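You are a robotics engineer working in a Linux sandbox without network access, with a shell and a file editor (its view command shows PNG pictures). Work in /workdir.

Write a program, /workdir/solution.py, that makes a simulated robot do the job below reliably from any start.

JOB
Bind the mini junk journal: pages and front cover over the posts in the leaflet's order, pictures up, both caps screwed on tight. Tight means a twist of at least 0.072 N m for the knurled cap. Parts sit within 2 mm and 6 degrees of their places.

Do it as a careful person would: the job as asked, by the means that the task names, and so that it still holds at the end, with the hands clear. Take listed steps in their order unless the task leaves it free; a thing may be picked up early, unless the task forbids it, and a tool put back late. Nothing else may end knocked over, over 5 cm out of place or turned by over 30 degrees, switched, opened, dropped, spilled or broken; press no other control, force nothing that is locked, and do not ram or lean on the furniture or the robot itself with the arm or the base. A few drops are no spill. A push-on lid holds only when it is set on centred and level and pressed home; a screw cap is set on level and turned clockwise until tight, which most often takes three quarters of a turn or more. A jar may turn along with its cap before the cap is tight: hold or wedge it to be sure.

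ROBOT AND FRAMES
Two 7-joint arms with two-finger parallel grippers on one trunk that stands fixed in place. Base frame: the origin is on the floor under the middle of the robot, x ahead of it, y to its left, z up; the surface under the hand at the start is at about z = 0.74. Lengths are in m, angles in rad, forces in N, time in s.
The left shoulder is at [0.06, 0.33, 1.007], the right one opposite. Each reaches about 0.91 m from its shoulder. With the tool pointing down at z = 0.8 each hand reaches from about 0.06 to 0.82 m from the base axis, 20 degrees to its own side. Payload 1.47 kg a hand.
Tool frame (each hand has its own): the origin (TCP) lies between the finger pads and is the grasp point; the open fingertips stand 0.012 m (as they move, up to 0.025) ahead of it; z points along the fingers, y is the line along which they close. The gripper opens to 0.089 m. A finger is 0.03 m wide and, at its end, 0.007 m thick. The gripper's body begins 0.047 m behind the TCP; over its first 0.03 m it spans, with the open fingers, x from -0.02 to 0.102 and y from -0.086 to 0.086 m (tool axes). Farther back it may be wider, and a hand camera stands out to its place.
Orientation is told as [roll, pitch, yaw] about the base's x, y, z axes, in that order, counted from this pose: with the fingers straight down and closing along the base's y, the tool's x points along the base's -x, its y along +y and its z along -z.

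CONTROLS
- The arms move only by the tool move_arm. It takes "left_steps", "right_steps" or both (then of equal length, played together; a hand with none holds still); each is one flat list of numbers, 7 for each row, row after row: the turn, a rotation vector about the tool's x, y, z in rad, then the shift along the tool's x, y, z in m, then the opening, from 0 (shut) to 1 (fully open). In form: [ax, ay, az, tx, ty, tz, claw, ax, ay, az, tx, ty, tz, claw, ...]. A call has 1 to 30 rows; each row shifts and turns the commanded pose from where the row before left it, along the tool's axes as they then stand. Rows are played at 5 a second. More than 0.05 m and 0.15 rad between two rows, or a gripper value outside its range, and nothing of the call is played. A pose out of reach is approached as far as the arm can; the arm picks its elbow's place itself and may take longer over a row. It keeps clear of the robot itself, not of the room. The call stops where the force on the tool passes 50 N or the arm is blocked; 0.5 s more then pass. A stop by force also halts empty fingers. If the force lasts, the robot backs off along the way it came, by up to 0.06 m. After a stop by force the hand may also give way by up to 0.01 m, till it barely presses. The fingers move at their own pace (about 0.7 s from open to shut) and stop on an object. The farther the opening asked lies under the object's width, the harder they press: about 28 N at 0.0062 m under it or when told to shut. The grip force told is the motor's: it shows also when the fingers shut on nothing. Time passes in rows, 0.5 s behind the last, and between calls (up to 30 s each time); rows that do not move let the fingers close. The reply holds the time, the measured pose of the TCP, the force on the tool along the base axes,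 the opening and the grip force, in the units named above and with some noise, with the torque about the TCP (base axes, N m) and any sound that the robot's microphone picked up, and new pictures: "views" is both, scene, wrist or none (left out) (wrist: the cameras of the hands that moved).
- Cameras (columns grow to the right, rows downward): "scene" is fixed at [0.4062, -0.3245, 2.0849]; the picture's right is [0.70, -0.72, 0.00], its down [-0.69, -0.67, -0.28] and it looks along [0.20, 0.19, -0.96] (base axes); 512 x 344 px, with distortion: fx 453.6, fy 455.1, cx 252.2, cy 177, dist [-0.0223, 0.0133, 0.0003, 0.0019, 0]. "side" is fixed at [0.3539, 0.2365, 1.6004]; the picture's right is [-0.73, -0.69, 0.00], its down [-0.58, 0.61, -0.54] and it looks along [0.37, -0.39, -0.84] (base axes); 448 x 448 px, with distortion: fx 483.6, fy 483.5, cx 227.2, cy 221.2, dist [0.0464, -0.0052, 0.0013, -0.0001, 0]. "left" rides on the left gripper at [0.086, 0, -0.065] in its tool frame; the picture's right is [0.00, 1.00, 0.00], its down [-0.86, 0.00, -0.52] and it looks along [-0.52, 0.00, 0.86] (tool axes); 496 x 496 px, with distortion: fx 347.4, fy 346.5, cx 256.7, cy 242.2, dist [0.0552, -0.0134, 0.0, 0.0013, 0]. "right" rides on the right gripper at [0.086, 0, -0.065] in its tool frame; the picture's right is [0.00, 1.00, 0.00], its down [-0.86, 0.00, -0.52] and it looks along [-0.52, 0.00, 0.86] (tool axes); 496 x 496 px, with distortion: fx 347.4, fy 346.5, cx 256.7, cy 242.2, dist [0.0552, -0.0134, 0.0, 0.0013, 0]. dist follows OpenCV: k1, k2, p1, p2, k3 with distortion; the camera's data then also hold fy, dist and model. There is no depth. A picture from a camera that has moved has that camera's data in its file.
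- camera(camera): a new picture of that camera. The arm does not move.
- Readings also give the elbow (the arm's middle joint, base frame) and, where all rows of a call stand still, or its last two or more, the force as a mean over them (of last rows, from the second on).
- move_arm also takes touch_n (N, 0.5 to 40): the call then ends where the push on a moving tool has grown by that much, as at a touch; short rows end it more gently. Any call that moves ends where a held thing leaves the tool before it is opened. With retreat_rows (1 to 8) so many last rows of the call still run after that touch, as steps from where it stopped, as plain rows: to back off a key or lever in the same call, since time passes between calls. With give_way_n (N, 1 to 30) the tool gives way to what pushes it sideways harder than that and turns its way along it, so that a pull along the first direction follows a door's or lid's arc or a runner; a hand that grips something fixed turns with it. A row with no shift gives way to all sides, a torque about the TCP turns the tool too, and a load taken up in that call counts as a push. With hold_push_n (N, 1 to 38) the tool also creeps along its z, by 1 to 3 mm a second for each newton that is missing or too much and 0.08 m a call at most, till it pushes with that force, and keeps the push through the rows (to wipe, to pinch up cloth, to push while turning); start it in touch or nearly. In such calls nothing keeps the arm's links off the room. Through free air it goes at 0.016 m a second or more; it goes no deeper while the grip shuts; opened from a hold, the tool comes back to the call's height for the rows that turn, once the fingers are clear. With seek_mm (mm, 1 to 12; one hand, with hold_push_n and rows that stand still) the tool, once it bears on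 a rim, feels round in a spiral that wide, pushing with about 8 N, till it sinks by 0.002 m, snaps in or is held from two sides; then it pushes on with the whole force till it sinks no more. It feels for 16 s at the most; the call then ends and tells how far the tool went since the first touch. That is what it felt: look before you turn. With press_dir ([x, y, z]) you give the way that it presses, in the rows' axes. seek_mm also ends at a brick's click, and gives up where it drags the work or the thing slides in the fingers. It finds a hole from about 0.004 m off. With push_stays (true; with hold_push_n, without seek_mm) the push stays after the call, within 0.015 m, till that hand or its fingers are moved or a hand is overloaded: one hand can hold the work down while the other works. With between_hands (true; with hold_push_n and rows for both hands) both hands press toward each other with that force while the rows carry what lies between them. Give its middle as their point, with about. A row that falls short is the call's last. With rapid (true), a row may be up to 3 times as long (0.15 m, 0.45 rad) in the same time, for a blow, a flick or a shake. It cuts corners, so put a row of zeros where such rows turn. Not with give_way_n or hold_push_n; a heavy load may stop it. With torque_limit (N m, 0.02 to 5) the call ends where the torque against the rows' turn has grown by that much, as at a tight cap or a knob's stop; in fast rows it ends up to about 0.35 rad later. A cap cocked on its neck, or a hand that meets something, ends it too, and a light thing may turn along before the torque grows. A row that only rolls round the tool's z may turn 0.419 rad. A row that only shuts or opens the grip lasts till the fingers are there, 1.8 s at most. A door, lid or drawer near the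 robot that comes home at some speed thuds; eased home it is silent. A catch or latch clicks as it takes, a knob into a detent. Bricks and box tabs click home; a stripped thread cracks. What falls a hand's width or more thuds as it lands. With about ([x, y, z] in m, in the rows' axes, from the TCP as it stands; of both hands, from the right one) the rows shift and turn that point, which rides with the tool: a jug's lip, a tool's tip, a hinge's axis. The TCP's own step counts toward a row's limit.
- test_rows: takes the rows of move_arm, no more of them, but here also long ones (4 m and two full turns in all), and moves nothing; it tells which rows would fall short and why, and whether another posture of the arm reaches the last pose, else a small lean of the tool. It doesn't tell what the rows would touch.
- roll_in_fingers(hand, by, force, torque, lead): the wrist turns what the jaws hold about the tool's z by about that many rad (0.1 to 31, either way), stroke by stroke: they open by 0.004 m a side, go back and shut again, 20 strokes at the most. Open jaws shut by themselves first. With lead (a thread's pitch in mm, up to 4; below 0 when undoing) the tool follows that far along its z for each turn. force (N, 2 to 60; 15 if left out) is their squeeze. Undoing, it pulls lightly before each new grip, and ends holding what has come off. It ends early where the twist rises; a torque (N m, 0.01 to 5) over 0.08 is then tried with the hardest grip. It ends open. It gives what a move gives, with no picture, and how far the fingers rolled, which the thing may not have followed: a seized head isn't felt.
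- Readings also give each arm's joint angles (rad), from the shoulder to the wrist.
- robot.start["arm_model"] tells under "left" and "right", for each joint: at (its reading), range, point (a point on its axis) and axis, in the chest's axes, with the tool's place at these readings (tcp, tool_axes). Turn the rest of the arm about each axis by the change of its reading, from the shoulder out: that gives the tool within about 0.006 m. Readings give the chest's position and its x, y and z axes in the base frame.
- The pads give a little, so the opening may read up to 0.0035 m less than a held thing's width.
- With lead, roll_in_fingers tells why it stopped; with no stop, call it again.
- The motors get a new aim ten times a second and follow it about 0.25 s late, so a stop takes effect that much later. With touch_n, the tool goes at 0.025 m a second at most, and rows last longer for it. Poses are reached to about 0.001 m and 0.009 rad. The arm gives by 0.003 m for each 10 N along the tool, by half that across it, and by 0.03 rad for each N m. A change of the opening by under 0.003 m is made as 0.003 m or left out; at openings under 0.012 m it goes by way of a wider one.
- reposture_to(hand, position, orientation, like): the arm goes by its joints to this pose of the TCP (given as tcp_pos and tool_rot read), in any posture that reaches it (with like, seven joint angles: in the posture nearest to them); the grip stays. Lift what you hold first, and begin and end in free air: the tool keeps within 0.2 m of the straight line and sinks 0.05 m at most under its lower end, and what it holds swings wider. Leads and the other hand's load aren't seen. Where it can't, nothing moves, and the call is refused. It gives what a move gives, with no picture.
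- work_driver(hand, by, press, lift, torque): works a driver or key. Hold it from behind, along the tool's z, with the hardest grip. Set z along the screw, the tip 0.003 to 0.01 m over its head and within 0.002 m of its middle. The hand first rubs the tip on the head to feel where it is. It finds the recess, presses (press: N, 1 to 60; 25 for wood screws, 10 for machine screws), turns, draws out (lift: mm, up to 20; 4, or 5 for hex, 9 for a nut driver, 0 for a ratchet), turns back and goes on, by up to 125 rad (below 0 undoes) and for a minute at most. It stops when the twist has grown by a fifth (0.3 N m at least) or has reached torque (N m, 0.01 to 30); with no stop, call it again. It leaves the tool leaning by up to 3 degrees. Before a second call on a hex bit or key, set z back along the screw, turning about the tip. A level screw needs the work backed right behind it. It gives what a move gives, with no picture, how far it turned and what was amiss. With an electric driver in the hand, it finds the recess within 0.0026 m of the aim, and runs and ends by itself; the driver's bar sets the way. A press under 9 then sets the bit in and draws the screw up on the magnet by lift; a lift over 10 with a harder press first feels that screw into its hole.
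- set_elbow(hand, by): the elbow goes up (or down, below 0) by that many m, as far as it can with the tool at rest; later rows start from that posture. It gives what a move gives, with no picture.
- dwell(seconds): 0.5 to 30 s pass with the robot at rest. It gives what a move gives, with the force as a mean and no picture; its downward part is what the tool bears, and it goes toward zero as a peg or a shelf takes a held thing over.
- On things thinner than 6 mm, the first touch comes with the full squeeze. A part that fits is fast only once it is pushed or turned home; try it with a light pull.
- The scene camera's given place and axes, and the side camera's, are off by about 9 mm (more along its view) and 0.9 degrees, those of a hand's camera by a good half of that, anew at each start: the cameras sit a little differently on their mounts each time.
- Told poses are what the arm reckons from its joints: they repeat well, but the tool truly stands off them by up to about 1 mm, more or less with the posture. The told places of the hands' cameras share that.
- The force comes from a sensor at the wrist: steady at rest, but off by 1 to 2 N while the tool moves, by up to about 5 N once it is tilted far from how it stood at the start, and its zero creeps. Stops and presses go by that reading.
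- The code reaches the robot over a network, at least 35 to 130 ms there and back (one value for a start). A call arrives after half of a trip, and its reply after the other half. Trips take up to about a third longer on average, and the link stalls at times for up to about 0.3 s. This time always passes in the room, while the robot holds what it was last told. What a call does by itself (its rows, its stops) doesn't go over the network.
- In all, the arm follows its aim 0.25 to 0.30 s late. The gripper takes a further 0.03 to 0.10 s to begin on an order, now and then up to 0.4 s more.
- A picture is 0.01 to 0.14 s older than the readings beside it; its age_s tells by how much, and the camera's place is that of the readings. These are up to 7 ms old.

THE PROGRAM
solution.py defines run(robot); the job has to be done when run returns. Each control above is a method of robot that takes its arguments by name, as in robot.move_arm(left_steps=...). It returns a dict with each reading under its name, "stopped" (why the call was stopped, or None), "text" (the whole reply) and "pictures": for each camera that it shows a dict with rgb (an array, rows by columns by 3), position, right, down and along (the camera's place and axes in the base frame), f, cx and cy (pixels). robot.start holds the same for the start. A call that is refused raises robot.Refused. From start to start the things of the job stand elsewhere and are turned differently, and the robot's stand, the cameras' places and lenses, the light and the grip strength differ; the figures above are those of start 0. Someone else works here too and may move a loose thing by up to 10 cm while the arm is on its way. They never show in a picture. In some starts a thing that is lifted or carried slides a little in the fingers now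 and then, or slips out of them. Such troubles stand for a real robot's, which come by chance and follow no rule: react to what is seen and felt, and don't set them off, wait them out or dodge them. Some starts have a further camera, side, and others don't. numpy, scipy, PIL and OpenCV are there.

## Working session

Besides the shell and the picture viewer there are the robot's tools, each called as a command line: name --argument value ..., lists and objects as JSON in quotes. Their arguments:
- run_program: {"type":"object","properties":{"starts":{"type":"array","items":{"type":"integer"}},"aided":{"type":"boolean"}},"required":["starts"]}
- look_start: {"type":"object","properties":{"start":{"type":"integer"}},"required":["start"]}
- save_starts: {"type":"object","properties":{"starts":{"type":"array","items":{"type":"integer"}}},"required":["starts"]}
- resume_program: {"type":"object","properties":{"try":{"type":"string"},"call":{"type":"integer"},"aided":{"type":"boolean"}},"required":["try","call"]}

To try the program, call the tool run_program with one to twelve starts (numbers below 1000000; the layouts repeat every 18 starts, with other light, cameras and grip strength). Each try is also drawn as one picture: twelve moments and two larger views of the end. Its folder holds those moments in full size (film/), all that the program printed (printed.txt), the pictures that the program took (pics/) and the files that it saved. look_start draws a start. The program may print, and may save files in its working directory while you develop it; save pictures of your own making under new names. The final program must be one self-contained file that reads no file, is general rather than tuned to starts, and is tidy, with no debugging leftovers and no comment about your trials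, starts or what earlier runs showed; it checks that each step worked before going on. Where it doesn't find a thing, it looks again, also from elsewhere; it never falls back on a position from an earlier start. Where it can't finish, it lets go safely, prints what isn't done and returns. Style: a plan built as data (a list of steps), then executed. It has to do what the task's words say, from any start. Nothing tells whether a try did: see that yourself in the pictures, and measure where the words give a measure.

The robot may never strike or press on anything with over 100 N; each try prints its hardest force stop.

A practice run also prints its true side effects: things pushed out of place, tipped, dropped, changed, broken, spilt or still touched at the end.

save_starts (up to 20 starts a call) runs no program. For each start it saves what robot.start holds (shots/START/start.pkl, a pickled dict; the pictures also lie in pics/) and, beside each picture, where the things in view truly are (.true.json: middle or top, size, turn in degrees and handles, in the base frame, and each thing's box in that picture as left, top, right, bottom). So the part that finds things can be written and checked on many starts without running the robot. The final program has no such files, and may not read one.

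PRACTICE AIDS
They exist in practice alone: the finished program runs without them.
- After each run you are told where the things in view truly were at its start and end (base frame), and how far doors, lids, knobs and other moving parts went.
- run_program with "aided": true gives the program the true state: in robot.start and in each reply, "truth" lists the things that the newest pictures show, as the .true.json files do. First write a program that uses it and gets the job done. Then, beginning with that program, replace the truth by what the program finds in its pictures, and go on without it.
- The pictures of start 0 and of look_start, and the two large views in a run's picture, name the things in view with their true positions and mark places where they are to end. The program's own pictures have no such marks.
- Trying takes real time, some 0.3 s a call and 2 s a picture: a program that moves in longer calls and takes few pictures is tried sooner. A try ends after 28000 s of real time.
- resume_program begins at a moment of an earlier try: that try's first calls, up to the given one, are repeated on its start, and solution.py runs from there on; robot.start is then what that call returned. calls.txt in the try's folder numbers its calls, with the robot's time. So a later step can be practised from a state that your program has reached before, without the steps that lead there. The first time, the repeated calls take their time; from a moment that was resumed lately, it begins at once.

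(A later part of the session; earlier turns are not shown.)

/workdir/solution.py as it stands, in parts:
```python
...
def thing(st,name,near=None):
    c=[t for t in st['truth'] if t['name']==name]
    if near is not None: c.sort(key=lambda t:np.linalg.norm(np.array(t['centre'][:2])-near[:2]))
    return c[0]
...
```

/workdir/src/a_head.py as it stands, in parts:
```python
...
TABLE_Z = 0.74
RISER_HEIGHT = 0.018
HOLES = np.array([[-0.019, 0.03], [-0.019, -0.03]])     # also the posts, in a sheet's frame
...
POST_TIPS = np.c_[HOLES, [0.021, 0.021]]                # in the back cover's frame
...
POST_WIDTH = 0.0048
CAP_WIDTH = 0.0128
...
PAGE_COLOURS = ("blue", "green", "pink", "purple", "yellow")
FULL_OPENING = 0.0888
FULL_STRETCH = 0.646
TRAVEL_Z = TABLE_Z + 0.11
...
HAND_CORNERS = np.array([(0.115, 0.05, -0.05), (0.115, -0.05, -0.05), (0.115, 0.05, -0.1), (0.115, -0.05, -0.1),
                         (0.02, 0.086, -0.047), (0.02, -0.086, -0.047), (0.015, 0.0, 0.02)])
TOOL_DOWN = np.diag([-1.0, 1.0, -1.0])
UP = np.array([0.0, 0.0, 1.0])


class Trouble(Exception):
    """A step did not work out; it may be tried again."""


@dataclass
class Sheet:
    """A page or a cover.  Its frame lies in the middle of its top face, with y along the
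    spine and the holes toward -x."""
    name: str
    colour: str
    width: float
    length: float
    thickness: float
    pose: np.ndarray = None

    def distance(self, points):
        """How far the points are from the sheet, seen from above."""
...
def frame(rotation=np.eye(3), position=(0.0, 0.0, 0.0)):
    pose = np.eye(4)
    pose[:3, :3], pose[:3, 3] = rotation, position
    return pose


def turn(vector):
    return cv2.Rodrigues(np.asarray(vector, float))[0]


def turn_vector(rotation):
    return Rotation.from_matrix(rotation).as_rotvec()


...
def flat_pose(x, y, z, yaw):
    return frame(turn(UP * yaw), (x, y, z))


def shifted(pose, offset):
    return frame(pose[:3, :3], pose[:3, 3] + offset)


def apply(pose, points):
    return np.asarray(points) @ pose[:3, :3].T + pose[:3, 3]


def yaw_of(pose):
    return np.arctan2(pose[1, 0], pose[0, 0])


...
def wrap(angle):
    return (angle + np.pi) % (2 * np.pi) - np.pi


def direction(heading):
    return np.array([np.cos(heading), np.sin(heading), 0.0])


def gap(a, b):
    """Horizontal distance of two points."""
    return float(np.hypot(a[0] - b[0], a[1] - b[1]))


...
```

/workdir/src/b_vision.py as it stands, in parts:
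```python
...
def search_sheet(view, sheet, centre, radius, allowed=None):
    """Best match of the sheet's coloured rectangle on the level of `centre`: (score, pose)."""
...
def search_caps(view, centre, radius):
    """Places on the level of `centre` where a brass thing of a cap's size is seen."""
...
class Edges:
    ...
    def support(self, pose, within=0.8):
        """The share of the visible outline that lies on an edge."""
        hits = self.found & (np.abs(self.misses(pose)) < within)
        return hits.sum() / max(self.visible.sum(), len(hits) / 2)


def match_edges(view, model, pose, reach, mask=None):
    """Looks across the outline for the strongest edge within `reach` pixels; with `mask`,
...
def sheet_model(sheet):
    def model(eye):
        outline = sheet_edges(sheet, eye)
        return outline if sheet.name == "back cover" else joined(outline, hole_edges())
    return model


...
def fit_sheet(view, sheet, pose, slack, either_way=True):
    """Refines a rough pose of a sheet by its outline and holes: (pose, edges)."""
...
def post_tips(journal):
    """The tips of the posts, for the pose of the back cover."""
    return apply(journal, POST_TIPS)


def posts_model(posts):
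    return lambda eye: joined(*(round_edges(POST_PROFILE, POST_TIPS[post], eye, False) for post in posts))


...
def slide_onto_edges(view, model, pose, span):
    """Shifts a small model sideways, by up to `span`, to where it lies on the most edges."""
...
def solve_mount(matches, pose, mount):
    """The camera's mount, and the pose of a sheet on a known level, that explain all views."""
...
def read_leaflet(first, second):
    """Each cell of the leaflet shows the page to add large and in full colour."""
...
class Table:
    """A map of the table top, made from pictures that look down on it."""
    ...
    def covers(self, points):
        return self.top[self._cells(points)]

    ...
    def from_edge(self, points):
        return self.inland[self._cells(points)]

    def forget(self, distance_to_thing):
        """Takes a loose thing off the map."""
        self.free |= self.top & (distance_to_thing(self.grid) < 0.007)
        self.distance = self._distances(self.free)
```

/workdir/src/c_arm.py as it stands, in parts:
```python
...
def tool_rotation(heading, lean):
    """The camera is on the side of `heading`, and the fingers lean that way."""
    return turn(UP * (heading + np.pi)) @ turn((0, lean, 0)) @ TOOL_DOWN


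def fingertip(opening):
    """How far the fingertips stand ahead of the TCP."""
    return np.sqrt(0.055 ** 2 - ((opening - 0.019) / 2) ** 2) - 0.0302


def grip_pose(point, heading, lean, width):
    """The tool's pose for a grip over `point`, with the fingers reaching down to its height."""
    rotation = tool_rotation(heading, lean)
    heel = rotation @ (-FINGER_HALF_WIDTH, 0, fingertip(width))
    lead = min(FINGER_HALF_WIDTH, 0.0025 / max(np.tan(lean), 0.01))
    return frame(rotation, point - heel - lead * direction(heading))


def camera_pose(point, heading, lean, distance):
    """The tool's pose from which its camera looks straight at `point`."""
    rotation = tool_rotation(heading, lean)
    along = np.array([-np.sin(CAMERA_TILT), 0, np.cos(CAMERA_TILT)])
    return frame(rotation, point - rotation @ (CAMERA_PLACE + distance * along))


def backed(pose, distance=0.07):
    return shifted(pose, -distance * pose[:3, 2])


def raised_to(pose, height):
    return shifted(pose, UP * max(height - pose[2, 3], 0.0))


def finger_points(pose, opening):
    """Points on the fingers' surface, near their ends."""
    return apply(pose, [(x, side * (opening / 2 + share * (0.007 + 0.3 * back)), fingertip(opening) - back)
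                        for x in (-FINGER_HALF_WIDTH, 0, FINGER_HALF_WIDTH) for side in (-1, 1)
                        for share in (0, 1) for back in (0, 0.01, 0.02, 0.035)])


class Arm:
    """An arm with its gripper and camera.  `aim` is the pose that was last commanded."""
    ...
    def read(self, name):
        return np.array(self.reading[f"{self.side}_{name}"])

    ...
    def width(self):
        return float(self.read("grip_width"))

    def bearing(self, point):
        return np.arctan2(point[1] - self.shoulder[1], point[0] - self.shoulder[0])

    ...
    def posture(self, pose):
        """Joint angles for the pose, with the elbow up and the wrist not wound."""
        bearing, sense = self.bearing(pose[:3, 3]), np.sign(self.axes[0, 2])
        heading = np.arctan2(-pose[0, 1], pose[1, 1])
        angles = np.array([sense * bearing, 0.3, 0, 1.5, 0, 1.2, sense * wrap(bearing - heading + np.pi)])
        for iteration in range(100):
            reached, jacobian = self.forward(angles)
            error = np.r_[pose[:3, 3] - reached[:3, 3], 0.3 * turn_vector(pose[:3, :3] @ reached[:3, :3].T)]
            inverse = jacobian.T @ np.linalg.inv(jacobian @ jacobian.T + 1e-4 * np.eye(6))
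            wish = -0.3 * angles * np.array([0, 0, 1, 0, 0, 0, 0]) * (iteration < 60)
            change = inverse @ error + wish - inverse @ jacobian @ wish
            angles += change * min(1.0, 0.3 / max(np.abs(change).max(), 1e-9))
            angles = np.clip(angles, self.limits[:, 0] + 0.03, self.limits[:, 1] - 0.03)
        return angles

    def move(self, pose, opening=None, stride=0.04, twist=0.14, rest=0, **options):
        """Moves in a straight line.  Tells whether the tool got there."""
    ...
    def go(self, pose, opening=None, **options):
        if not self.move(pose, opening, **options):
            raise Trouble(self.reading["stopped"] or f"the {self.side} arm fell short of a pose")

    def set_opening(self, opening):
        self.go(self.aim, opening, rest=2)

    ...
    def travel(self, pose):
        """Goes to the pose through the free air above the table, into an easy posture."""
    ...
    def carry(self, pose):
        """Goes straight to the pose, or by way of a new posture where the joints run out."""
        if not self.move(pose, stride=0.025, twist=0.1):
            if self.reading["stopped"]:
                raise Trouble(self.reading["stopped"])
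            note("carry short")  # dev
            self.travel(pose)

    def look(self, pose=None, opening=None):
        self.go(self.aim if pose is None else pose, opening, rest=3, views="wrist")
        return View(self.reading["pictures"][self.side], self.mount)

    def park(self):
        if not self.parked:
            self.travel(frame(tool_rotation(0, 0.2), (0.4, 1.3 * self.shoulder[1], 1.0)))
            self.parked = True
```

```bash
cd /workdir && python3 - <<'E'
p='src/c_arm.py';s=open(p).read()
s=s.replace("""        heading = np.arctan2(-pose[0, 1], pose[1, 1])
        angles = np.array([sense * bearing, 0.3, 0, 1.5, 0, 1.2, sense * wrap(bearing - heading + np.pi)])
""","""        angles = np.array([sense * bearing, 0.3, 0, 1.5, 0, 1.2, sense * wrap(bearing - heading_of(pose))])
""")
s=s.replace('''def fingertip(opening):''','''def heading_of(pose):
    return np.arctan2(pose[0, 1], -pose[1, 1])


def fingertip(opening):''')
open(p,'w').write(s)
E
cat > src/d_job.py <<'E'

# ---------------------------------------------------------------- the job

class Binder:
    """Knows where the parts are, and carries out the steps of the plan."""

    def __init__(self, robot):
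        self.arms = [Arm(robot, "right"), Arm(robot, "left")]
        self.back = Sheet("back cover", "brown", 0.056, 0.096, 0.003)
        self.front = Sheet("front cover", "brown", 0.056, 0.096, 0.003)
        self.pages = {colour: Sheet(f"{colour} page", colour, 0.0544, 0.094, 0.002) for colour in PAGE_COLOURS}
        self.stack = [self.back]
        self.loose_caps = []
        self.bare_posts = [0, 1]
        self.leaflet = self.table = None
        self.taken = None       # the arm that holds something, and the pose where it took it
        self.surveys = 0

    @property
    def stack_height(self):
        """How far the top of the stack lies over the back cover's."""
        return sum(sheet.thickness for sheet in self.stack[1:])

    @property
    def loose_sheets(self):
        bound = [sheet.name for sheet in self.stack]
        return [sheet for sheet in (*self.pages.values(), self.front) if sheet.name not in bound]

    def use(self, arm):
        for other in self.arms:
            if other is not arm:
                other.park()

    # ------------------------------------------------------------ getting one's bearings

    def overview(self, arm):
        """A picture of the arm's half of the table, from another place at each survey."""
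        dx, dy = ((0, 0), (0.05, 0.07), (0.02, -0.08))[self.surveys % 3]
        middle = (0.6 + dx, (0.06 if arm.side == "left" else -0.36) + dy, TABLE_Z)
        self.use(arm)
        arm.travel(camera_pose(middle, 0, 0.62, 0.43))
        return arm.look(opening=FULL_OPENING)

    def calibrate(self, arm):
        """Finds how the arm's camera truly sits, from eight views of the nearest page."""
        view = self.overview(arm)
        level = TABLE_Z + RISER_HEIGHT + 0.002
        found = [(*search_sheet(view, page, np.array([0.66, view.eye[1], level]), 0.25), page)
                 for page in self.pages.values()]
        found = [(pose, page) for score, pose, page in found if score > 0.72]
        if not found:
            self.surveys += 1
            raise Trouble("no page is in sight")
        pose, page = min(found, key=lambda item: gap(item[0][:3, 3], arm.shoulder))
        centre, matches = pose[:3, 3], []
        for swing, lean, distance, offset in CALIBRATION_VIEWS:
            heading = arm.bearing(centre) + swing
            spot = camera_pose(centre + turn(UP * heading) @ (*offset, 0), heading, lean, distance)
            if arm.stretch(spot) < FULL_STRETCH:
                (arm.carry if matches else arm.travel)(spot)
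                view = arm.look()
                score, pose = search_sheet(view, page, centre, 0.03)
                if score < 0.5:
                    raise Trouble(f"the {page.name} is out of sight")
                pose, edges = fit_sheet(view, page, pose, LYING)
                matches.append(edges)
        pose, mount = flat_pose(*pose[:2, 3], level, yaw_of(pose)), arm.mount
        for _ in range(2):
            pose, mount = solve_mount(matches, pose, mount)
            for edges in matches:
                edges.view.mount = mount
            matches = [match_edges(edges.view, sheet_model(page), pose, 2) for edges in matches]
        supports = [edges.support(pose, 1.3) for edges in matches]
        note("cal", arm.side, page.name, 1e3 * mount[:3, 3], np.degrees(turn_vector(mount[:3, :3])), supports)  # dev
        if len(matches) < 6 or min(supports) < 0.45:
            raise Trouble("the views of the page do not agree")
        arm.mount = mount

    def study_leaflet(self):
        views = []
        for index, y, x in ((0, -0.22, 0.4), (0, -0.04, 0.4), (0, -0.4, 0.4), (1, 0.14, 0.4), (0, -0.3, 0.5), (1, 0.0, 0.5)):
            arm = self.arms[index]
            self.use(arm)
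            arm.travel(frame(tool_rotation(0, 1.3), (x, y, 1.08)))
            views.append(arm.look(opening=FULL_OPENING))
            for first, second in combinations(views, 2):
                self.leaflet = read_leaflet(first, second)
                if self.leaflet:
                    note("leaflet", len(views), self.leaflet)  # dev
                    return
        raise Trouble("the leaflet could not be read")

    def survey(self):
        """Maps the table, and finds the journal and all that is still to be added to it."""
        views = [self.overview(arm) for arm in self.arms]
        self.surveys += 1
        self.table = Table(views, self.leaflet)
        top = self.stack[-1]
        for sheet in (top, *self.loose_sheets):
            level = TABLE_Z + (0.003 + self.stack_height if sheet is top else RISER_HEIGHT + sheet.thickness)
            found = [(*search_sheet(view, sheet, np.array([0.68, view.eye[1], level]), 0.33, self.table.covers), view)
                     for view in views]
            score, pose, view = max(found, key=lambda item: item[0])
            sheet.pose = fit_sheet(view, sheet, pose, ON_LEVEL)[0] if score > 0.5 else None
            note("survey", sheet.name, score, sheet.pose)  # dev
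        self.back.pose = None if top.pose is None else shifted(top.pose, -UP * self.stack_height)
        sheets = [sheet for sheet in (self.back, *self.loose_sheets) if sheet.pose is not None]
        self.loose_caps = []
        for view in views:
            for place in search_caps(view, np.array([0.7, view.eye[1], TABLE_Z + 0.007]), 0.35):
                if (self.table.covers(place) and all(sheet.distance(place) > 0.003 for sheet in sheets)
                        and all(gap(place, cap) > 0.015 for cap in self.loose_caps)):
                    self.loose_caps.append(np.array([*place[:2], TABLE_Z]))
        note("caps", *self.loose_caps)  # dev
        for cap in self.loose_caps:
            self.table.forget(lambda points: np.linalg.norm((points - cap)[..., :2], axis=-1) - 0.012)
        if self.back.pose is None:
            raise Trouble("the back cover is not in sight")
        self.table.forget(lambda points: self.back.distance(points) - 0.003)

    def locate_sheet(self, view, sheet, slack):
        """Measures a sheet near where it was last seen."""
        score, pose = search_sheet(view, sheet, sheet.pose[:3, 3], 0.04)
        if score > 0.45:
            pose, edges = fit_sheet(view, sheet, pose, slack)
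            note("locate", sheet.name, score, edges.support(pose), pose)  # dev
            if edges.support(pose) > 0.4:
                sheet.pose = pose
                return
        sheet.pose = None
        raise Trouble(f"the {sheet.name} is not where it was")

    def measure_posts(self, view):
        """Corrects the journal's pose by its bare posts.  Tells whether they were seen."""
        model = posts_model(self.bare_posts)
        pose = slide_onto_edges(view, model, self.back.pose, 0.0025)
        rise, spin = (0.001, 0.03) if len(self.bare_posts) == 2 else (1e-5, 1e-4)
        pose, edges = fit(view, model, pose, (0.002, 0.002, rise, 1e-4, 1e-4, spin), (2, 1.5, 1.5))
        note("posts", edges.support(pose), 1e3 * (post_tips(pose) - post_tips(self.back.pose)).ravel(), pose)  # dev
        if edges.support(pose) < 0.45:
            return False
        self.back.pose = flat_pose(*pose[:3, 3], yaw_of(pose))
        return True

    def locate_journal(self, arm):
        if self.back.pose is None:
            self.survey()
        top, centre = self.stack[-1], self.back.pose[:3, 3]
        top.pose = flat_pose(*centre[:2], TABLE_Z + 0.003 + self.stack_height, yaw_of(self.back.pose))
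        spots = [camera_pose(centre, arm.bearing(centre), lean, 0.18) for lean in (0.4, 0.55, 0.7, 0.9)]
        self.use(arm)
        arm.travel(next((spot for spot in spots if self.strain(arm, spot) < np.inf), spots[-1]))
        view = arm.look(opening=SHEET_OPENING)
        self.back.pose = None if top is not self.back else top.pose
        self.locate_sheet(view, top, ON_LEVEL)
        self.back.pose = shifted(top.pose, -UP * self.stack_height)
        if self.bare_posts and not self.measure_posts(view):
            raise Trouble("the posts are not to be seen")

    def nearest_arm(self, point):
        return min(self.arms, key=lambda arm: gap(point, arm.shoulder))

    # ------------------------------------------------------------ choosing grips and places

    def room(self, points, but=None):
        """The distance of the points from all things, but for the journal or cap named."""
        distances = [self.table.room(points)]
        distances += [np.linalg.norm((points - cap)[..., :2], axis=-1) - CAP_WIDTH / 2
                      for cap in self.loose_caps if cap is not but]
        if but is not self.back:
            distances.append(self.back.distance(points))
        return float(np.min(distances))

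    def strain(self, arm, pose, opening=None, thing=None):
        """How awkward a pose is, infinite where it is impossible.  With an opening, the
        fingers need room beside the thing."""
        stretch = arm.stretch(pose)
        if stretch > FULL_STRETCH or self.leaflet.room(apply(pose, HAND_CORNERS)).min() < 0.008:
            return np.inf
        strain = 15 * max(stretch - 0.61, 0) + 0.15 * wrap(heading_of(pose) - arm.bearing(pose[:3, 3])) ** 2
        strain += 0.5 * np.arccos(min(-pose[2, 2], 1.0))
        if opening:
            points = finger_points(pose, opening)
            low = points[points[:, 2] < TABLE_Z + RISER_HEIGHT + 0.005]
            if len(low):
                strain += 400 * max(0.005 - self.room(low, thing), 0)
        return strain

    def spot_cost(self, journal):
        """How badly a pose of the journal suits the work."""
        room = self.room(apply(journal, WORK_AREA), self.back)
        if room < 0.002 or self.table.from_edge(journal[:3, 3]) < 0.075:
            return np.inf
        heading = yaw_of(journal) + np.pi / 2
        cost = 2 * wrap(heading) ** 2 + 60 * max(0.012 - room, 0) + 20 * max(0.11 - self.table.from_edge(journal[:3, 3]), 0)
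        for arm in self.arms:
            cost += min(self.strain(arm, grip_pose(journal[:3, 3], heading, lean, 0.055)) for lean in LEANS)
        for tip in post_tips(journal):
            cost += min(max(self.strain(arm, grip_pose(tip, arm.bearing(tip) + swing, 0, CAP_WIDTH))
                            for swing in (-STROKE / 2, 0, STROKE / 2)) for arm in self.arms)
        return cost

    def sheet_grip(self, sheet):
        """The best arm, and its tool's pose in the sheet's frame, to bring a sheet to the posts."""
        on_risers = abs(sheet.pose[2, 3] - sheet.thickness - TABLE_Z - RISER_HEIGHT) < 0.003 and self.back.distance(sheet.pose[:3, 3]) > 0.02
        depth, leans = (GRIP_DEPTH, LEANS) if on_risers else (0.0003, LEANS[1:])
        seat = shifted(self.back.pose, UP * (self.stack_height + 0.007))
        options = []
        for arm, heading, lean in product(self.arms, (np.pi / 2, -np.pi / 2), leans):
            grip = grip_pose(-UP * (sheet.thickness + depth), heading, lean, sheet.width)
            options.append((self.strain(arm, sheet.pose @ grip) + self.strain(arm, seat @ grip), arm, grip))
        return best_of(options, f"the {sheet.name} is out of reach")

    # ------------------------------------------------------------ taking and letting go

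    def take(self, arm, grip, width, name):
        """Lowers the open fingers round a thing, grips it, and checks its width."""
        arm.go(backed(grip, 0.035))
        if not arm.move(grip, stride=0.01, touch_n=4, rest=1) and arm.pose[2, 3] - grip[2, 3] > 0.002:
            raise Trouble(f"the fingers met something on their way to the {name}")
        arm.set_opening(max(width - 0.0045, 0.0))
        note("take", name, arm.width, arm.read("grasp_force"), 1e3 * (arm.pose[:3, 3] - grip[:3, 3]), arm.read("force"))  # dev
        self.check_held(arm, width, name)
        self.taken = (arm, arm.pose)

    def check_held(self, arm, width, name):
        if not width - 0.0025 < arm.width < width + 0.002:
            self.taken = None
            raise Trouble(f"the {name} is not between the fingers")

    def release(self, arm):
        arm.set_opening(arm.width + 0.011)
        self.taken = None
        arm.go(backed(arm.aim, 0.03), stride=0.015)

    def let_go_safely(self):
        """Puts back what a hand still holds, and draws both hands up."""
        if self.taken and self.taken[0].width > self.taken[0].opening + 0.002:
            arm, source = self.taken
            self.taken = None
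            arm.move(raised_to(arm.aim, source[2, 3] + CARRY_LIFT))
            arm.move(shifted(source, UP * CARRY_LIFT), stride=0.025)
            arm.move(source, stride=0.01, touch_n=4)
        self.taken = None
        for arm in self.arms:
            if arm.aim[2, 3] < TRAVEL_Z - 0.005:
                arm.move(arm.aim, min(arm.width + 0.011, FULL_OPENING), rest=2)
                arm.move(raised_to(backed(arm.aim, 0.02), TRAVEL_Z))

    # ------------------------------------------------------------ the journal's place

    def lay_out_journal(self, slack=0.4):
        """Moves the journal to where both hands can work on it, unless its place will do."""
        for _ in range(4):
            self.locate_journal(self.nearest_arm(self.back.pose[:3, 3]) if self.back.pose is not None else self.arms[0])
            spots = [flat_pose(x, y, TABLE_Z + 0.003, heading - np.pi / 2) for x, y, heading in
                     product(np.arange(0.5, 0.77, 0.012), np.arange(-0.28, 0.2, 0.012), (-0.3, -0.15, 0, 0.15, 0.3))]
            cost, spot = best_of([(self.spot_cost(spot), spot) for spot in spots], "there is no room to work", True)
            note("spot", cost, spot, self.spot_cost(self.back.pose))  # dev
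            if self.spot_cost(self.back.pose) < cost + slack:
                return
            self.shift_journal(spot)
            slack = max(slack, 2.0)
        raise Trouble("the journal did not come to its place")

    def shift_journal(self, spot):
        """Carries the journal by one of its posts to the spot, or turns it part of the way."""
        depth = min(0.014, POST_TIPS[0, 2] - self.stack_height - 0.0015)
        swing = wrap(yaw_of(spot) - yaw_of(self.back.pose))
        options = []
        for arm, post, heading, lean, share in product(self.arms, self.bare_posts, np.arange(16) * np.pi / 8,
                                                       (0.0, *LEANS), (1.0, 0.5, 0.0)):
            grip = grip_pose(POST_TIPS[post] - UP * depth, heading, lean, POST_WIDTH)
            goal = flat_pose(*spot[:3, 3], yaw_of(self.back.pose) + share * swing)
            cost = sum(self.strain(arm, pose @ grip, POST_OPENING, self.back) for pose in (self.back.pose, goal))
            cost += 3 * (1 - share) + 50 * max(-self.room(apply(goal, WORK_AREA * 0.7), self.back) + 0.01, 0)
            options.append((cost, arm, grip, goal))
        arm, grip, goal = best_of(options, "the journal is out of reach")
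        note("shift", arm.side, heading_of(self.back.pose @ grip), heading_of(goal @ grip), np.arccos(-grip[2, 2]))  # dev
        self.use(arm)
        arm.travel(backed(self.back.pose @ grip))
        if not self.measure_posts(arm.look(opening=SHEET_OPENING)):
            raise Trouble("the posts are not where they were")
        arm.go(backed(self.back.pose @ grip, 0.05), POST_OPENING)
        self.take(arm, self.back.pose @ grip, POST_WIDTH, "post")
        grip = np.linalg.inv(self.back.pose) @ arm.pose
        goal = flat_pose(*goal[:2, 3], self.back.pose[2, 3], yaw_of(goal))
        lifted, self.back.pose = shifted(self.back.pose, UP * CARRY_LIFT), None
        arm.go(lifted @ grip, stride=0.015)
        arm.carry(flat_pose(*goal[:2, 3], lifted[2, 3], yaw_of(lifted)) @ grip)
        arm.carry(shifted(goal, UP * CARRY_LIFT) @ grip)
        self.check_held(arm, POST_WIDTH, "post")
        arm.move(goal @ grip, stride=0.01, touch_n=4)
        self.release(arm)
        self.back.pose = goal

    # ------------------------------------------------------------ pages and front cover

    def add_sheet(self, sheet):
        if sheet.pose is None or self.back.pose is None:
            self.survey()
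            if sheet.pose is None:
                raise Trouble(f"the {sheet.name} is not in sight")
        self.locate_journal(self.sheet_grip(sheet)[0])
        if self.spot_cost(self.back.pose) == np.inf:
            self.lay_out_journal()
        arm, grip = self.fetch_sheet(sheet)
        self.thread(arm, sheet, np.linalg.inv(grip))
        self.release(arm)
        self.check_seated(arm, sheet)
        self.stack.append(sheet)

    def fetch_sheet(self, sheet):
        """Takes a sheet by its long edges and lifts it."""
        for _ in range(3):
            arm, grip = self.sheet_grip(sheet)
            expected = sheet.pose
            self.use(arm)
            arm.travel(backed(expected @ grip))
            self.locate_sheet(arm.look(opening=SHEET_OPENING), sheet, LYING)
            moved = np.linalg.inv(expected) @ sheet.pose
            if np.linalg.norm(moved[:3, 3]) < 0.008 and abs(yaw_of(moved)) < 0.15:
                break
        source, sheet.pose = sheet.pose, None
        arm.go(backed(source @ grip, 0.035), sheet.width + 0.01)
        self.take(arm, source @ grip, sheet.width, sheet.name)
        grip = np.linalg.inv(source) @ arm.pose
        grip[0, 3] = 0.0
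        arm.go(raised_to(arm.aim, TABLE_Z + CARRY_LIFT + RISER_HEIGHT + grip[2, 3]), stride=0.012)
        return arm, grip

    def measure_held(self, arm, view, sheet, held):
        """The pose of the held sheet in the tool's frame."""
        self.check_held(arm, sheet.width, sheet.name)
        pose, edges = fit_sheet(view, sheet, arm.pose @ held, LOOSE, either_way=False)
        change = np.linalg.inv(arm.pose @ held) @ pose  # dev
        note("held", edges.support(pose), 1e3 * change[:3, 3], np.degrees(turn_vector(change[:3, :3])))  # dev
        if edges.support(pose) < 0.45:
            raise Trouble(f"the {sheet.name} has shifted in the fingers")
        return np.linalg.inv(arm.pose) @ pose

    def thread(self, arm, sheet, held):
        """Lowers the held sheet over the posts, till the fingers are just above the stack."""
        over_tips = POST_TIPS[0, 2] + sheet.thickness
        for offset in THREADING_OFFSETS:
            away = -np.sign(direction(heading_of(arm.aim @ np.eye(4))) @ (arm.aim @ held)[:3, 1])
            peek = self.back.pose @ frame(position=(0.032, 0.055 * away, over_tips + 0.012))
            arm.carry(raised_to(peek @ np.linalg.inv(held), arm.aim[2, 3] - 0.002))
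            view = arm.look(peek @ np.linalg.inv(held))
            held = self.measure_held(arm, view, sheet, held)
            if not self.measure_posts(view):
                raise Trouble("the posts are not where they were")
            above = self.back.pose @ frame(position=(*offset, over_tips + 0.003)) @ np.linalg.inv(held)
            arm.go(shifted(above, UP * 0.007), stride=0.025)
            spare = finger_points(above, sheet.width)[:, 2].min() - self.back.pose[2, 3] - self.stack_height - 0.0012
            arm.move(shifted(above, -UP * spare), stride=0.004, touch_n=3.5)
            note("down", arm.reading["stopped"] is not None, 1e3 * spare, 1e3 * (arm.pose[:3, 3] - above[:3, 3]), arm.read("force"))  # dev
            if arm.pose[2, 3] < above[2, 3] - 0.007:
                held = self.measure_held(arm, arm.look(), sheet, held)
                if apply(arm.pose @ held, np.c_[HOLES, [0, 0]])[:, 2].max() < post_tips(self.back.pose)[0, 2]:
                    return
            arm.go(shifted(above, UP * 0.009), stride=0.01)
        raise Trouble(f"the {sheet.name} does not go over the posts")

    def check_seated(self, arm, sheet):
        seat = shifted(self.back.pose, UP * (self.stack_height + sheet.thickness))
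        view = arm.look(backed(arm.aim, 0.045), SHEET_OPENING)
        pose, edges = fit_sheet(view, sheet, seat, LOOSE, either_way=False)
        miss = np.linalg.inv(seat) @ pose
        note("seated", edges.support(pose), 1e3 * miss[:3, 3], np.degrees(turn_vector(miss[:3, :3])))  # dev
        if edges.support(pose) < 0.4 or np.linalg.norm(miss[:3, 3]) > 0.006:
            raise Trouble(f"the {sheet.name} does not lie on the stack")

    # ------------------------------------------------------------ caps

    def cap_grip(self, post):
        """The best loose cap for a post, with the arm, heading and lean to take it with."""
        tip = post_tips(self.back.pose)[post]
        options = []
        for cap, arm, swing, lean in product(self.loose_caps, self.arms, np.arange(-4, 5) * np.pi / 8, (0.0, *LEANS, 0.88, 1.0)):
            heading = arm.bearing(cap) + swing
            cost = self.strain(arm, grip_pose(cap + UP * CAP_GRIP_HEIGHT, heading, lean, CAP_WIDTH), CAP_OPENING, cap)
            cost += self.strain(arm, grip_pose(tip, arm.bearing(tip), lean, CAP_WIDTH))
            options.append((cost, cap, arm, heading, lean))
        return best_of(options, "no cap is within reach")

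    def locate_cap(self, view, base, radius):
        """Measures an upright cap near `base`, the middle of its foot."""
        for place in search_caps(view, base + UP * 0.0065, radius):
            pose = slide_onto_edges(view, cap_model, frame(position=(*place[:2], base[2])), 0.003)
            pose, edges = fit(view, cap_model, pose, (0.003, 0.003, 1e-5, 1e-4, 1e-4, 1e-4), (3, 2, 1.5))
            note("cap", edges.support(pose), pose)  # dev
            if edges.support(pose) > 0.5:
                return pose[:3, 3]
        return None

    def set_cap(self, post):
        if not self.loose_caps or self.back.pose is None:
            self.survey()
        cap, arm, heading, lean = self.cap_grip(post)
        note("cap grip", cap, arm.side, heading, lean)  # dev
        self.locate_journal(arm)
        arm.travel(backed(grip_pose(cap + UP * CAP_GRIP_HEIGHT, heading, lean, CAP_WIDTH)))
        base = self.locate_cap(arm.look(opening=SHEET_OPENING), cap, 0.015)
        others, self.loose_caps = [other for other in self.loose_caps if other is not cap], []
        if base is None:
            raise Trouble("the cap is not where it was")
        grip = grip_pose(base + UP * CAP_GRIP_HEIGHT, heading, lean, CAP_WIDTH)
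        arm.go(backed(grip, 0.04), CAP_OPENING)
        self.take(arm, grip, CAP_WIDTH, "cap")
        held = apply(np.linalg.inv(arm.pose), base) * (1, 0, 1)
        arm.go(shifted(arm.aim, UP * (CARRY_LIFT + 0.005)), stride=0.012)
        self.lower_cap(arm, post, held, lean)
        self.release(arm)
        self.loose_caps = others
        self.bare_posts.remove(post)

    def lower_cap(self, arm, post, held, lean):
        """Puts the held cap over the post's tip; `held` is its foot in the tool's frame."""
        for offset in THREADING_OFFSETS:
            tip = post_tips(self.back.pose)[post]
            heading = arm.bearing(tip)
            rotation = tool_rotation(heading, lean)
            arm.carry(frame(rotation, tip + UP * 0.014 - 0.035 * direction(heading) - rotation @ held))
            view = arm.look()
            self.check_held(arm, CAP_WIDTH, "cap")
            bare, self.bare_posts = self.bare_posts, [post]
            seen = self.measure_posts(view)
            self.bare_posts = bare
            if not seen:
                raise Trouble("the post is not where it was")
            on_tip = frame(rotation, post_tips(self.back.pose)[post] + (*offset, 0) - rotation @ held)
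            arm.go(shifted(on_tip, UP * 0.01), stride=0.025)
            arm.move(shifted(on_tip, -UP * 0.0075), stride=0.004, touch_n=4)
            note("cap down", arm.reading["stopped"] is not None, 1e3 * (arm.pose[:3, 3] - on_tip[:3, 3]), arm.read("force"))  # dev
            if arm.pose[2, 3] < on_tip[2, 3] - 0.003:
                return
            arm.go(shifted(on_tip, UP * 0.014), stride=0.01)
        raise Trouble("the cap does not go over the post")

    def clear_hands(self):
        for arm in self.arms:
            arm.park()


def best_of(options, complaint, with_cost=False):
    """The option (cost first) that costs least."""
    best = min(options, key=lambda option: option[0], default=(np.inf,))
    if best[0] == np.inf:
        raise Trouble(complaint)
    return best if with_cost else best[1:]

E
cat > src/e_run.py <<'E'

# ---------------------------------------------------------------- the plan

@dataclass
class Step:
    what: str
    action: callable
    arguments: tuple = ()


def preparation(binder):
    return [*(Step(f"calibrate the {arm.side} camera", binder.calibrate, (arm,)) for arm in binder.arms),
            Step("read the leaflet", binder.study_leaflet),
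            Step("find the parts", binder.survey)]


def binding(binder):
    sheets = [binder.pages[colour] for colour in binder.leaflet.order] + [binder.front]
    return [Step("lay the back cover within reach of both hands", binder.lay_out_journal),
            *(Step(f"put the {sheet.name} over the posts", binder.add_sheet, (sheet,)) for sheet in sheets),
            *(Step(f"set cap {post + 1} on its post", binder.set_cap, (post,)) for post in (0, 1)),
            Step("draw the hands clear", binder.clear_hands)]


def execute(plan, binder):
    """Carries out the steps, each with several attempts.  Returns those that are not done."""
    for index, step in enumerate(plan):
        for _ in range(ATTEMPTS):
            try:
                note("==", step.what)  # dev
                step.action(*step.arguments)
                break
            except Trouble as trouble:
                print(f"{step.what}: {trouble}")
                binder.let_go_safely()
        else:
            return plan[index:]
    return []


def run(robot):
    binder = Binder(robot)
    left_over = execute(preparation(binder), binder)
    if left_over:
        print("Not done: the journal is not bound; could not " + left_over[0].what + ".")
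        return
    left_over = execute(binding(binder), binder)
    print("Not done: " + "; ".join(step.what for step in left_over) + "." if left_over else "The journal is bound.")
E
cat > src/z_dev.py <<'E'

# dev only
import pickle as _pk, traceback as _tb
_NOTES, _LOG, _N = [], [], [0, 0.0]
def _fmt(a):
    if isinstance(a, np.ndarray) and a.shape == (4, 4):
        return "<%.4f %.4f %.4f %.1f>" % (*a[:3, 3], np.degrees(yaw_of(a)))
    if isinstance(a, (list, np.ndarray)) and np.ndim(a):
        return "[" + " ".join(_fmt(v) for v in a) + "]"
    if isinstance(a, (float, np.floating, np.ndarray)):
        return "%.4f" % a if abs(a) < 0.1 else "%.3f" % a if abs(a) < 1 else "%.1f" % a
    return str(a)
def note(*a):
    _NOTES.append("%d %.0fs " % tuple(_N) + " ".join(_fmt(v) for v in a))
_print = print
def print(*a):
    note("!!", *a); _print(*a)
class _Spy:
    def __init__(s, r): s.r = r; s.start = r.start; s.Refused = r.Refused
    def __getattr__(s, k):
        def f(**kw):
            out = getattr(s.r, k)(**kw); _N[0] += 1; _N[1] = out.get("time", 0)
            if out.get("stopped") and "as much as was asked" not in out["stopped"]: note("STOP", out["stopped"][:150])
            _LOG.append((_N[0], k, {a: b for a, b in kw.items() if not a.endswith("steps")}, {a: b for a, b in out.items() if a != "text"}))
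            return out
        return f
_run = run
_B = []
_init = Binder.__init__
def _init2(s, r): _init(s, r); _B.append(s)
Binder.__init__ = _init2
def run(robot):
    try:
        _run(_Spy(robot))
    except Exception:
        note(_tb.format_exc()); _print(_tb.format_exc()[-400:])
    finally:
        open("notes.txt", "w").write("\n".join(_NOTES) + "\n")
        _pk.dump({"log": _LOG, "mounts": {a.side: a.mount for a in _B[0].arms}, "start": {k: v for k, v in robot.start.items() if k != "pictures"}}, open("log.pkl", "wb"))
E
python3 - <<'E'
p='/workdir/src/a_head.py';s=open(p).read()
s=s.replace('''UP = np.array([0.0, 0.0, 1.0])
''','''UP = np.array([0.0, 0.0, 1.0])

# ---------------------------------------------------------------- the way of working

ATTEMPTS = 5
LEANS = (0.3, 0.45, 0.6, 0.75)
GRIP_DEPTH = 0.004          # how far the fingers reach below a sheet that lies on risers
CAP_GRIP_HEIGHT = 0.002     # how far they stay above a cap's foot
CARRY_LIFT = 0.032
SHEET_OPENING, CAP_OPENING, POST_OPENING = 0.074, 0.026, 0.018
STROKE = 2.2
WORK_AREA = np.array([(x, y, 0) for x in np.linspace(-0.046, 0.046, 9) for y in np.linspace(-0.056, 0.056, 11)])
THREADING_OFFSETS = 0.0006 * np.array([(0, 0), (0, 0), (0, 1), (0, -1), (1, 0), (-1, 0)])

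# turn from the arm's bearing, lean, distance, and offset of the point that is looked at
CALIBRATION_VIEWS = [(0, 0.4, 0.25, (0, 0)), (0, 0.4, 0.15, (0, 0)), (0, 0.4, 0.17, (-0.04, 0.04)),
                     (0, 0.4, 0.17, (-0.04, -0.04)), (0.8, 0.3, 0.16, (0, 0)), (-0.8, 0.3, 0.16, (0, 0)),
                     (0, 0.15, 0.16, (0, 0)), (0, 0.8, 0.17, (0, 0))]
''')
open(p,'w').write(s)
E
cat > build.sh <<'E'
#!/bin/bash
cd /workdir
if [ "$1" = final ]; then cat src/[a-e]_*.py | grep -v '# dev$' > solution.py; else cat src/[a-e]_*.py src/z_dev.py > solution.py; fi
python3 -c "import ast;ast.parse(open('solution.py').read())" && wc -l solution.py
E
chmod +x build.sh; ./build.sh; python3 -m pyflakes solution.py 2>&1 | head
```

```text
1311 solution.py
python3.13: No module named pyflakes
```

run_program --starts '[1]'

```text
start 1: the program ran to its end; ended at 401 s after 245 calls; force stops 0; side effects: none; picture: runs/009_start1/film.png
truly, at the start (base frame, m): back cover middle [0.716, -0.111, 0.752], turned -108.0 degrees; blue journal page middle [0.679, -0.299, 0.759], turned -89.0 degrees; yellow journal page middle [0.651, -0.014, 0.759], turned -86.0 degrees; green journal page middle [0.68, -0.394, 0.759], turned -89.0 degrees; pink journal page middle [0.637, 0.175, 0.759], turned -86.0 degrees; purple journal page middle [0.678, -0.204, 0.759], turned -89.0 degrees; front cover middle [0.648, 0.081, 0.759], turned -86.0 degrees; knurled cap middle [0.73, 0.123, 0.747], turned -156.0 degrees; knurled cap middle [0.783, -0.175, 0.747], turned 176.0 degrees; drying board middle [0.683, -0.298, 0.749], turned -89.0 degrees; drying board middle [0.648, 0.081, 0.749], turned -86.0 degrees
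truly, at the end (base frame, m): back cover middle [0.647, -0.113, 0.752], turned -91.0 degrees; blue journal page middle [0.643, -0.113, 0.744], turned -91.0 degrees; yellow journal page middle [0.643, -0.113, 0.746], turned -91.0 degrees; green journal page middle [0.643, -0.113, 0.748], turned -91.0 degrees; pink journal page middle [0.643, -0.113, 0.75], turned -91.0 degrees; purple journal page middle [0.643, -0.113, 0.752], turned -91.0 degrees; front cover middle [0.647, -0.113, 0.754], turned -92.0 degrees; knurled cap middle [0.677, -0.095, 0.765], turned -174.0 degrees; knurled cap middle [0.617, -0.094, 0.765], turned -173.0 degrees; drying board middle [0.683, -0.298, 0.749], turned -89.0 degrees
The journal is bound.
```

```bash
cd /workdir && wc -l src/*; cut -c1-170 runs/009_start1/notes.txt
```

```text
  142 src/a_head.py
  450 src/b_vision.py
  180 src/c_arm.py
  452 src/d_job.py
   48 src/e_run.py
   39 src/z_dev.py
 1311 total
0 0s == calibrate the right camera
19 38s cal right blue page [-0.146 -1.8 1.2] [-0.0060 -0.149 0.0212] [0.991 0.938 0.973 0.946 0.920 0.946 0.893 0.964]
19 38s == calibrate the left camera
39 75s cal left pink page [-1.5 -4.4 -3.6] [-0.0487 0.142 -0.126] [0.982 0.964 0.982 0.982 0.964 0.857 0.964 0.955]
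39 75s == read the leaflet
45 87s leaflet 2 Leaflet(order=['blue', 'yellow', 'green', 'pink', 'purple'], middle=array([ 0.96633183, -0.04311638,  0.89831755]), normal=array([-0.8153648 ,  0.2957989
45 87s == find the parts
50 98s survey back cover 0.797 <0.7158 -0.1111 0.7430 -107.8>
50 98s survey blue page 0.856 <0.6831 -0.2989 0.7600 -89.6>
50 98s survey green page 0.897 <0.6842 -0.3941 0.7600 -89.6>
50 98s survey pink page 0.826 <0.6410 0.1744 0.7600 -86.1>
50 98s survey purple page 0.884 <0.6814 -0.2062 0.7600 -89.7>
50 98s survey yellow page 0.881 <0.6544 -0.0155 0.7600 -86.0>
50 98s survey front cover 0.621 <0.6478 0.0796 0.7610 -86.2>
50 98s caps [0.783 -0.176 0.740] [0.731 0.121 0.740]
50 98s == lay the back cover within reach of both hands
54 111s locate back cover 0.883 1.0 <0.7164 -0.1110 0.7430 -107.7>
54 111s posts 0.939 [0.178 -0.0539 0.0891 0.0862 -0.344 0.0891] <0.7166 -0.1112 0.7431 -107.4>
54 111s spot 0.745 <0.6440 -0.1120 0.7430 -90.0> inf
54 111s shift right 0.0892 0.393 0.0000
58 117s posts 0.740 [-0.0317 -0.173 -0.712 0.161 0.432 -0.712] <0.7165 -0.1110 0.7424 -108.0>
62 123s take post 0.0049 25.9 [0.470 -0.0277 -0.0244] [-0.400 0.200 0.300]
72 137s locate back cover 0.869 1.0 <0.6440 -0.1123 0.7430 -89.5>
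72 137s posts 0.864 [0.177 0.0446 -0.987 0.178 -0.0673 -0.987] <0.6443 -0.1123 0.7420 -89.4>
72 137s spot 0.745 <0.6440 -0.1120 0.7430 -90.0> 0.746
72 137s == put the blue page over the posts
76 142s locate back cover 0.866 1.0 <0.6441 -0.1122 0.7430 -89.5>
76 142s posts 0.840 [0.159 0.0678 -0.752 0.163 -0.218 -0.753] <0.6443 -0.1123 0.7423 -89.2>
80 146s locate blue page 0.869 0.929 <0.6837 -0.2988 0.7596 -89.5>
84 152s take blue page 0.0544 18.7 [-0.0973 0.328 0.332] [-1.1 0.0000 0.500]
87 159s held 0.786 [0.0894 0.255 0.989] [0.0425 0.301 -0.0145]
87 159s posts 0.829 [0.160 -0.406 0.446 0.155 0.121 0.446] <0.6443 -0.1124 0.7427 -89.7>
89 162s down True 18.0 [0.0583 -0.440 -4.9] [-0.700 0.300 0.400]
92 166s held 0.781 [0.434 0.292 -0.245] [0.0367 -0.0182 -0.0566]
92 166s posts 0.921 [0.715 -0.963 0.0643 0.714 -0.811 0.0643] <0.6450 -0.1133 0.7428 -89.8>
94 169s down False 18.3 [-0.126 0.419 -18.7] [-0.700 0.300 0.0000]
95 170s held 0.689 [-0.446 -0.438 0.320] [-0.0399 0.0143 -0.0117]
98 174s seated 0.804 [-0.894 0.683 4.4] [2.0 0.539 -0.297]
98 174s == put the yellow page over the posts
102 179s locate blue page 0.861 0.786 <0.6447 -0.1129 0.7450 -90.2>
102 179s posts 0.827 [0.548 0.454 -1.2 0.548 0.315 -1.2] <0.6453 -0.1125 0.7418 -90.0>
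106 184s locate yellow page 0.885 0.938 <0.6553 -0.0143 0.7598 -85.9>
110 190s take yellow page 0.0544 18.9 [-0.258 -0.152 0.153] [-0.900 -0.100 0.400]
113 195s held 0.661 [-0.0607 -0.313 1.2] [-0.136 -1.0 -0.0794]
113 195s posts 0.961 [-0.0496 0.0178 0.954 -0.0492 0.226 0.954] <0.6452 -0.1124 0.7427 -90.2>
115 198s down False 15.1 [0.104 0.185 -15.6] [-0.900 0.400 -0.100]
116 199s held 0.696 [0.128 -0.257 -0.366] [-0.0535 -0.0788 0.138]
119 204s seated 0.866 [-0.0036 -0.103 -0.653] [-0.728 0.784 -0.111]
119 204s == put the green page over the posts
123 208s locate yellow page 0.913 0.732 <0.6451 -0.1123 0.7470 -90.3>
123 208s posts 0.630 [-0.0112 -0.112 -2.0 -0.0121 -0.374 -2.0] <0.6452 -0.1125 0.7410 -90.1>
127 213s locate green page 0.897 0.938 <0.6846 -0.3940 0.7595 -89.4>
131 220s take green page 0.0544 16.5 [0.255 0.0083 0.223] [-0.900 0.300 0.300]
134 225s held 0.796 [0.219 0.156 1.5] [0.0820 -1.1 -0.0235]
134 225s posts 0.870 [0.393 -0.0457 1.6 0.394 0.151 1.6] <0.6455 -0.1125 0.7426 -90.3>
136 228s down False 12.8 [0.455 -0.200 -13.4] [-1.3 0.200 -0.300]
137 230s held 0.667 [0.0668 -0.355 -0.297] [0.118 0.0741 0.0401]
140 234s seated 0.830 [0.286 0.0263 1.6] [1.8 -0.374 0.123]
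140 234s == put the pink page over the posts
145 243s locate green page 0.873 0.580 <0.6448 -0.1135 0.7490 -90.4>
145 243s posts 0.679 [0.254 0.135 -0.540 0.253 -0.0584 -0.540] <0.6451 -0.1135 0.7425 -90.2>
149 250s locate pink page 0.854 0.920 <0.6411 0.1743 0.7598 -86.1>
153 256s take pink page 0.0544 17.5 [0.221 -0.205 0.227] [0.200 -0.100 -0.300]
156 263s held 0.727 [0.151 -0.303 0.986] [0.146 -1.6 0.0074]
156 263s posts 0.872 [-0.0456 -0.199 0.107 -0.0441 0.0636 0.107] <0.6450 -0.1135 0.7426 -90.4>
158 266s down False 11.1 [-0.222 0.333 -10.9] [0.300 0.0000 -0.600]
159 268s held 0.694 [0.268 0.145 -0.127] [-0.165 0.0115 0.0757]
162 272s seated 0.830 [0.115 -0.100 -0.164] [0.143 0.278 0.0389]
162 272s == put the purple page over the posts
167 279s locate pink page 0.845 0.652 <0.6457 -0.1125 0.7510 -90.4>
167 279s posts 0.625 [0.0987 0.0879 -2.0 0.0972 -0.181 -2.0] <0.6459 -0.1125 0.7409 -90.2>
171 286s locate purple page 0.881 0.875 <0.6829 -0.2039 0.7600 -89.5>
175 292s take purple page 0.0544 16.6 [-0.108 -0.0125 -0.209] [-0.900 -0.300 0.300]
178 296s held 0.757 [0.310 -0.329 0.431] [0.172 -1.1 -0.0994]
178 296s posts 0.868 [-0.161 -0.250 1.5 -0.159 0.0666 1.5] <0.6456 -0.1126 0.7425 -90.5>
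180 299s down False 9.6 [0.0015 -0.245 -10.1] [-0.700 -0.200 -0.200]
181 301s held 0.776 [0.0328 -0.0434 0.202] [0.211 -0.0734 0.170]
184 305s seated 0.857 [0.648 -0.234 1.3] [0.999 2.3 0.286]
184 305s == put the front cover over the posts
187 309s locate purple page 0.876 0.777 <0.6456 -0.1132 0.7530 -90.0>
187 309s posts 0.765 [0.584 0.0210 -1.1 0.585 0.437 -1.1] <0.6461 -0.1130 0.7419 -90.4>
191 314s locate front cover 0.635 0.938 <0.6485 0.0802 0.7616 -85.8>
195 320s take front cover 0.0560 18.4 [0.418 -0.177 -0.216] [-0.900 0.0000 -0.100]
198 326s held 0.821 [0.233 0.185 0.0694] [-0.306 -1.5 -0.0499]
198 326s posts 0.909 [-0.184 -0.190 0.596 -0.177 0.420 0.596] <0.6457 -0.1129 0.7425 -91.0>
200 328s down False 7.5 [-0.210 0.123 -7.7] [-0.700 0.700 0.0000]
201 330s held 0.798 [0.0957 0.282 0.0761] [0.0213 -0.0184 0.0754]
204 334s seated 0.750 [-0.321 -0.384 1.1] [0.0872 -1.7 -0.0007]
204 334s == set cap 1 on its post
204 334s cap grip [0.731 0.121 0.740] left -0.302 0.300
208 342s locate front cover 0.721 0.741 <0.6447 -0.1136 0.7560 -91.2>
208 342s posts 0.756 [0.467 0.368 -0.561 0.457 -0.303 -0.561] <0.6453 -0.1135 0.7424 -90.5>
212 349s cap 0.757 <0.7307 0.1210 0.7400 0.0>
216 354s take cap 0.0128 14.8 [0.0359 -0.315 -0.242] [0.300 0.0000 -0.500]
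219 360s posts 0.825 [0.241 -0.886 0.0001 0.241 -0.886 0.0001] <0.6456 -0.1144 0.7424 -90.5>
221 363s cap down True [0.0845 -0.174 -3.0] [0.100 0.0000 -1.3]
223 365s == set cap 2 on its post
223 365s cap grip [0.783 -0.176 0.740] right 0.210 0.450
228 376s locate front cover 0.749 0.732 <0.6464 -0.1135 0.7560 -92.0>
228 376s posts 0.564 [0.927 -0.337 -0.0000 0.927 -0.337 -0.0000] <0.6473 -0.1139 0.7430 -92.0>
232 380s cap 0.838 <0.7838 -0.1751 0.7400 -0.0>
236 387s take cap 0.0128 15.6 [0.291 -0.0283 -0.177] [-0.800 0.400 0.300]
239 393s posts 0.600 [-0.570 0.234 0.0000 -0.570 0.234 0.0000] <0.6468 -0.1136 0.7430 -92.0>
241 396s cap down True [0.455 0.0378 -3.2] [-0.700 0.500 -1.0]
243 398s == draw the hands clear
245 401s !! The journal is bound.
```

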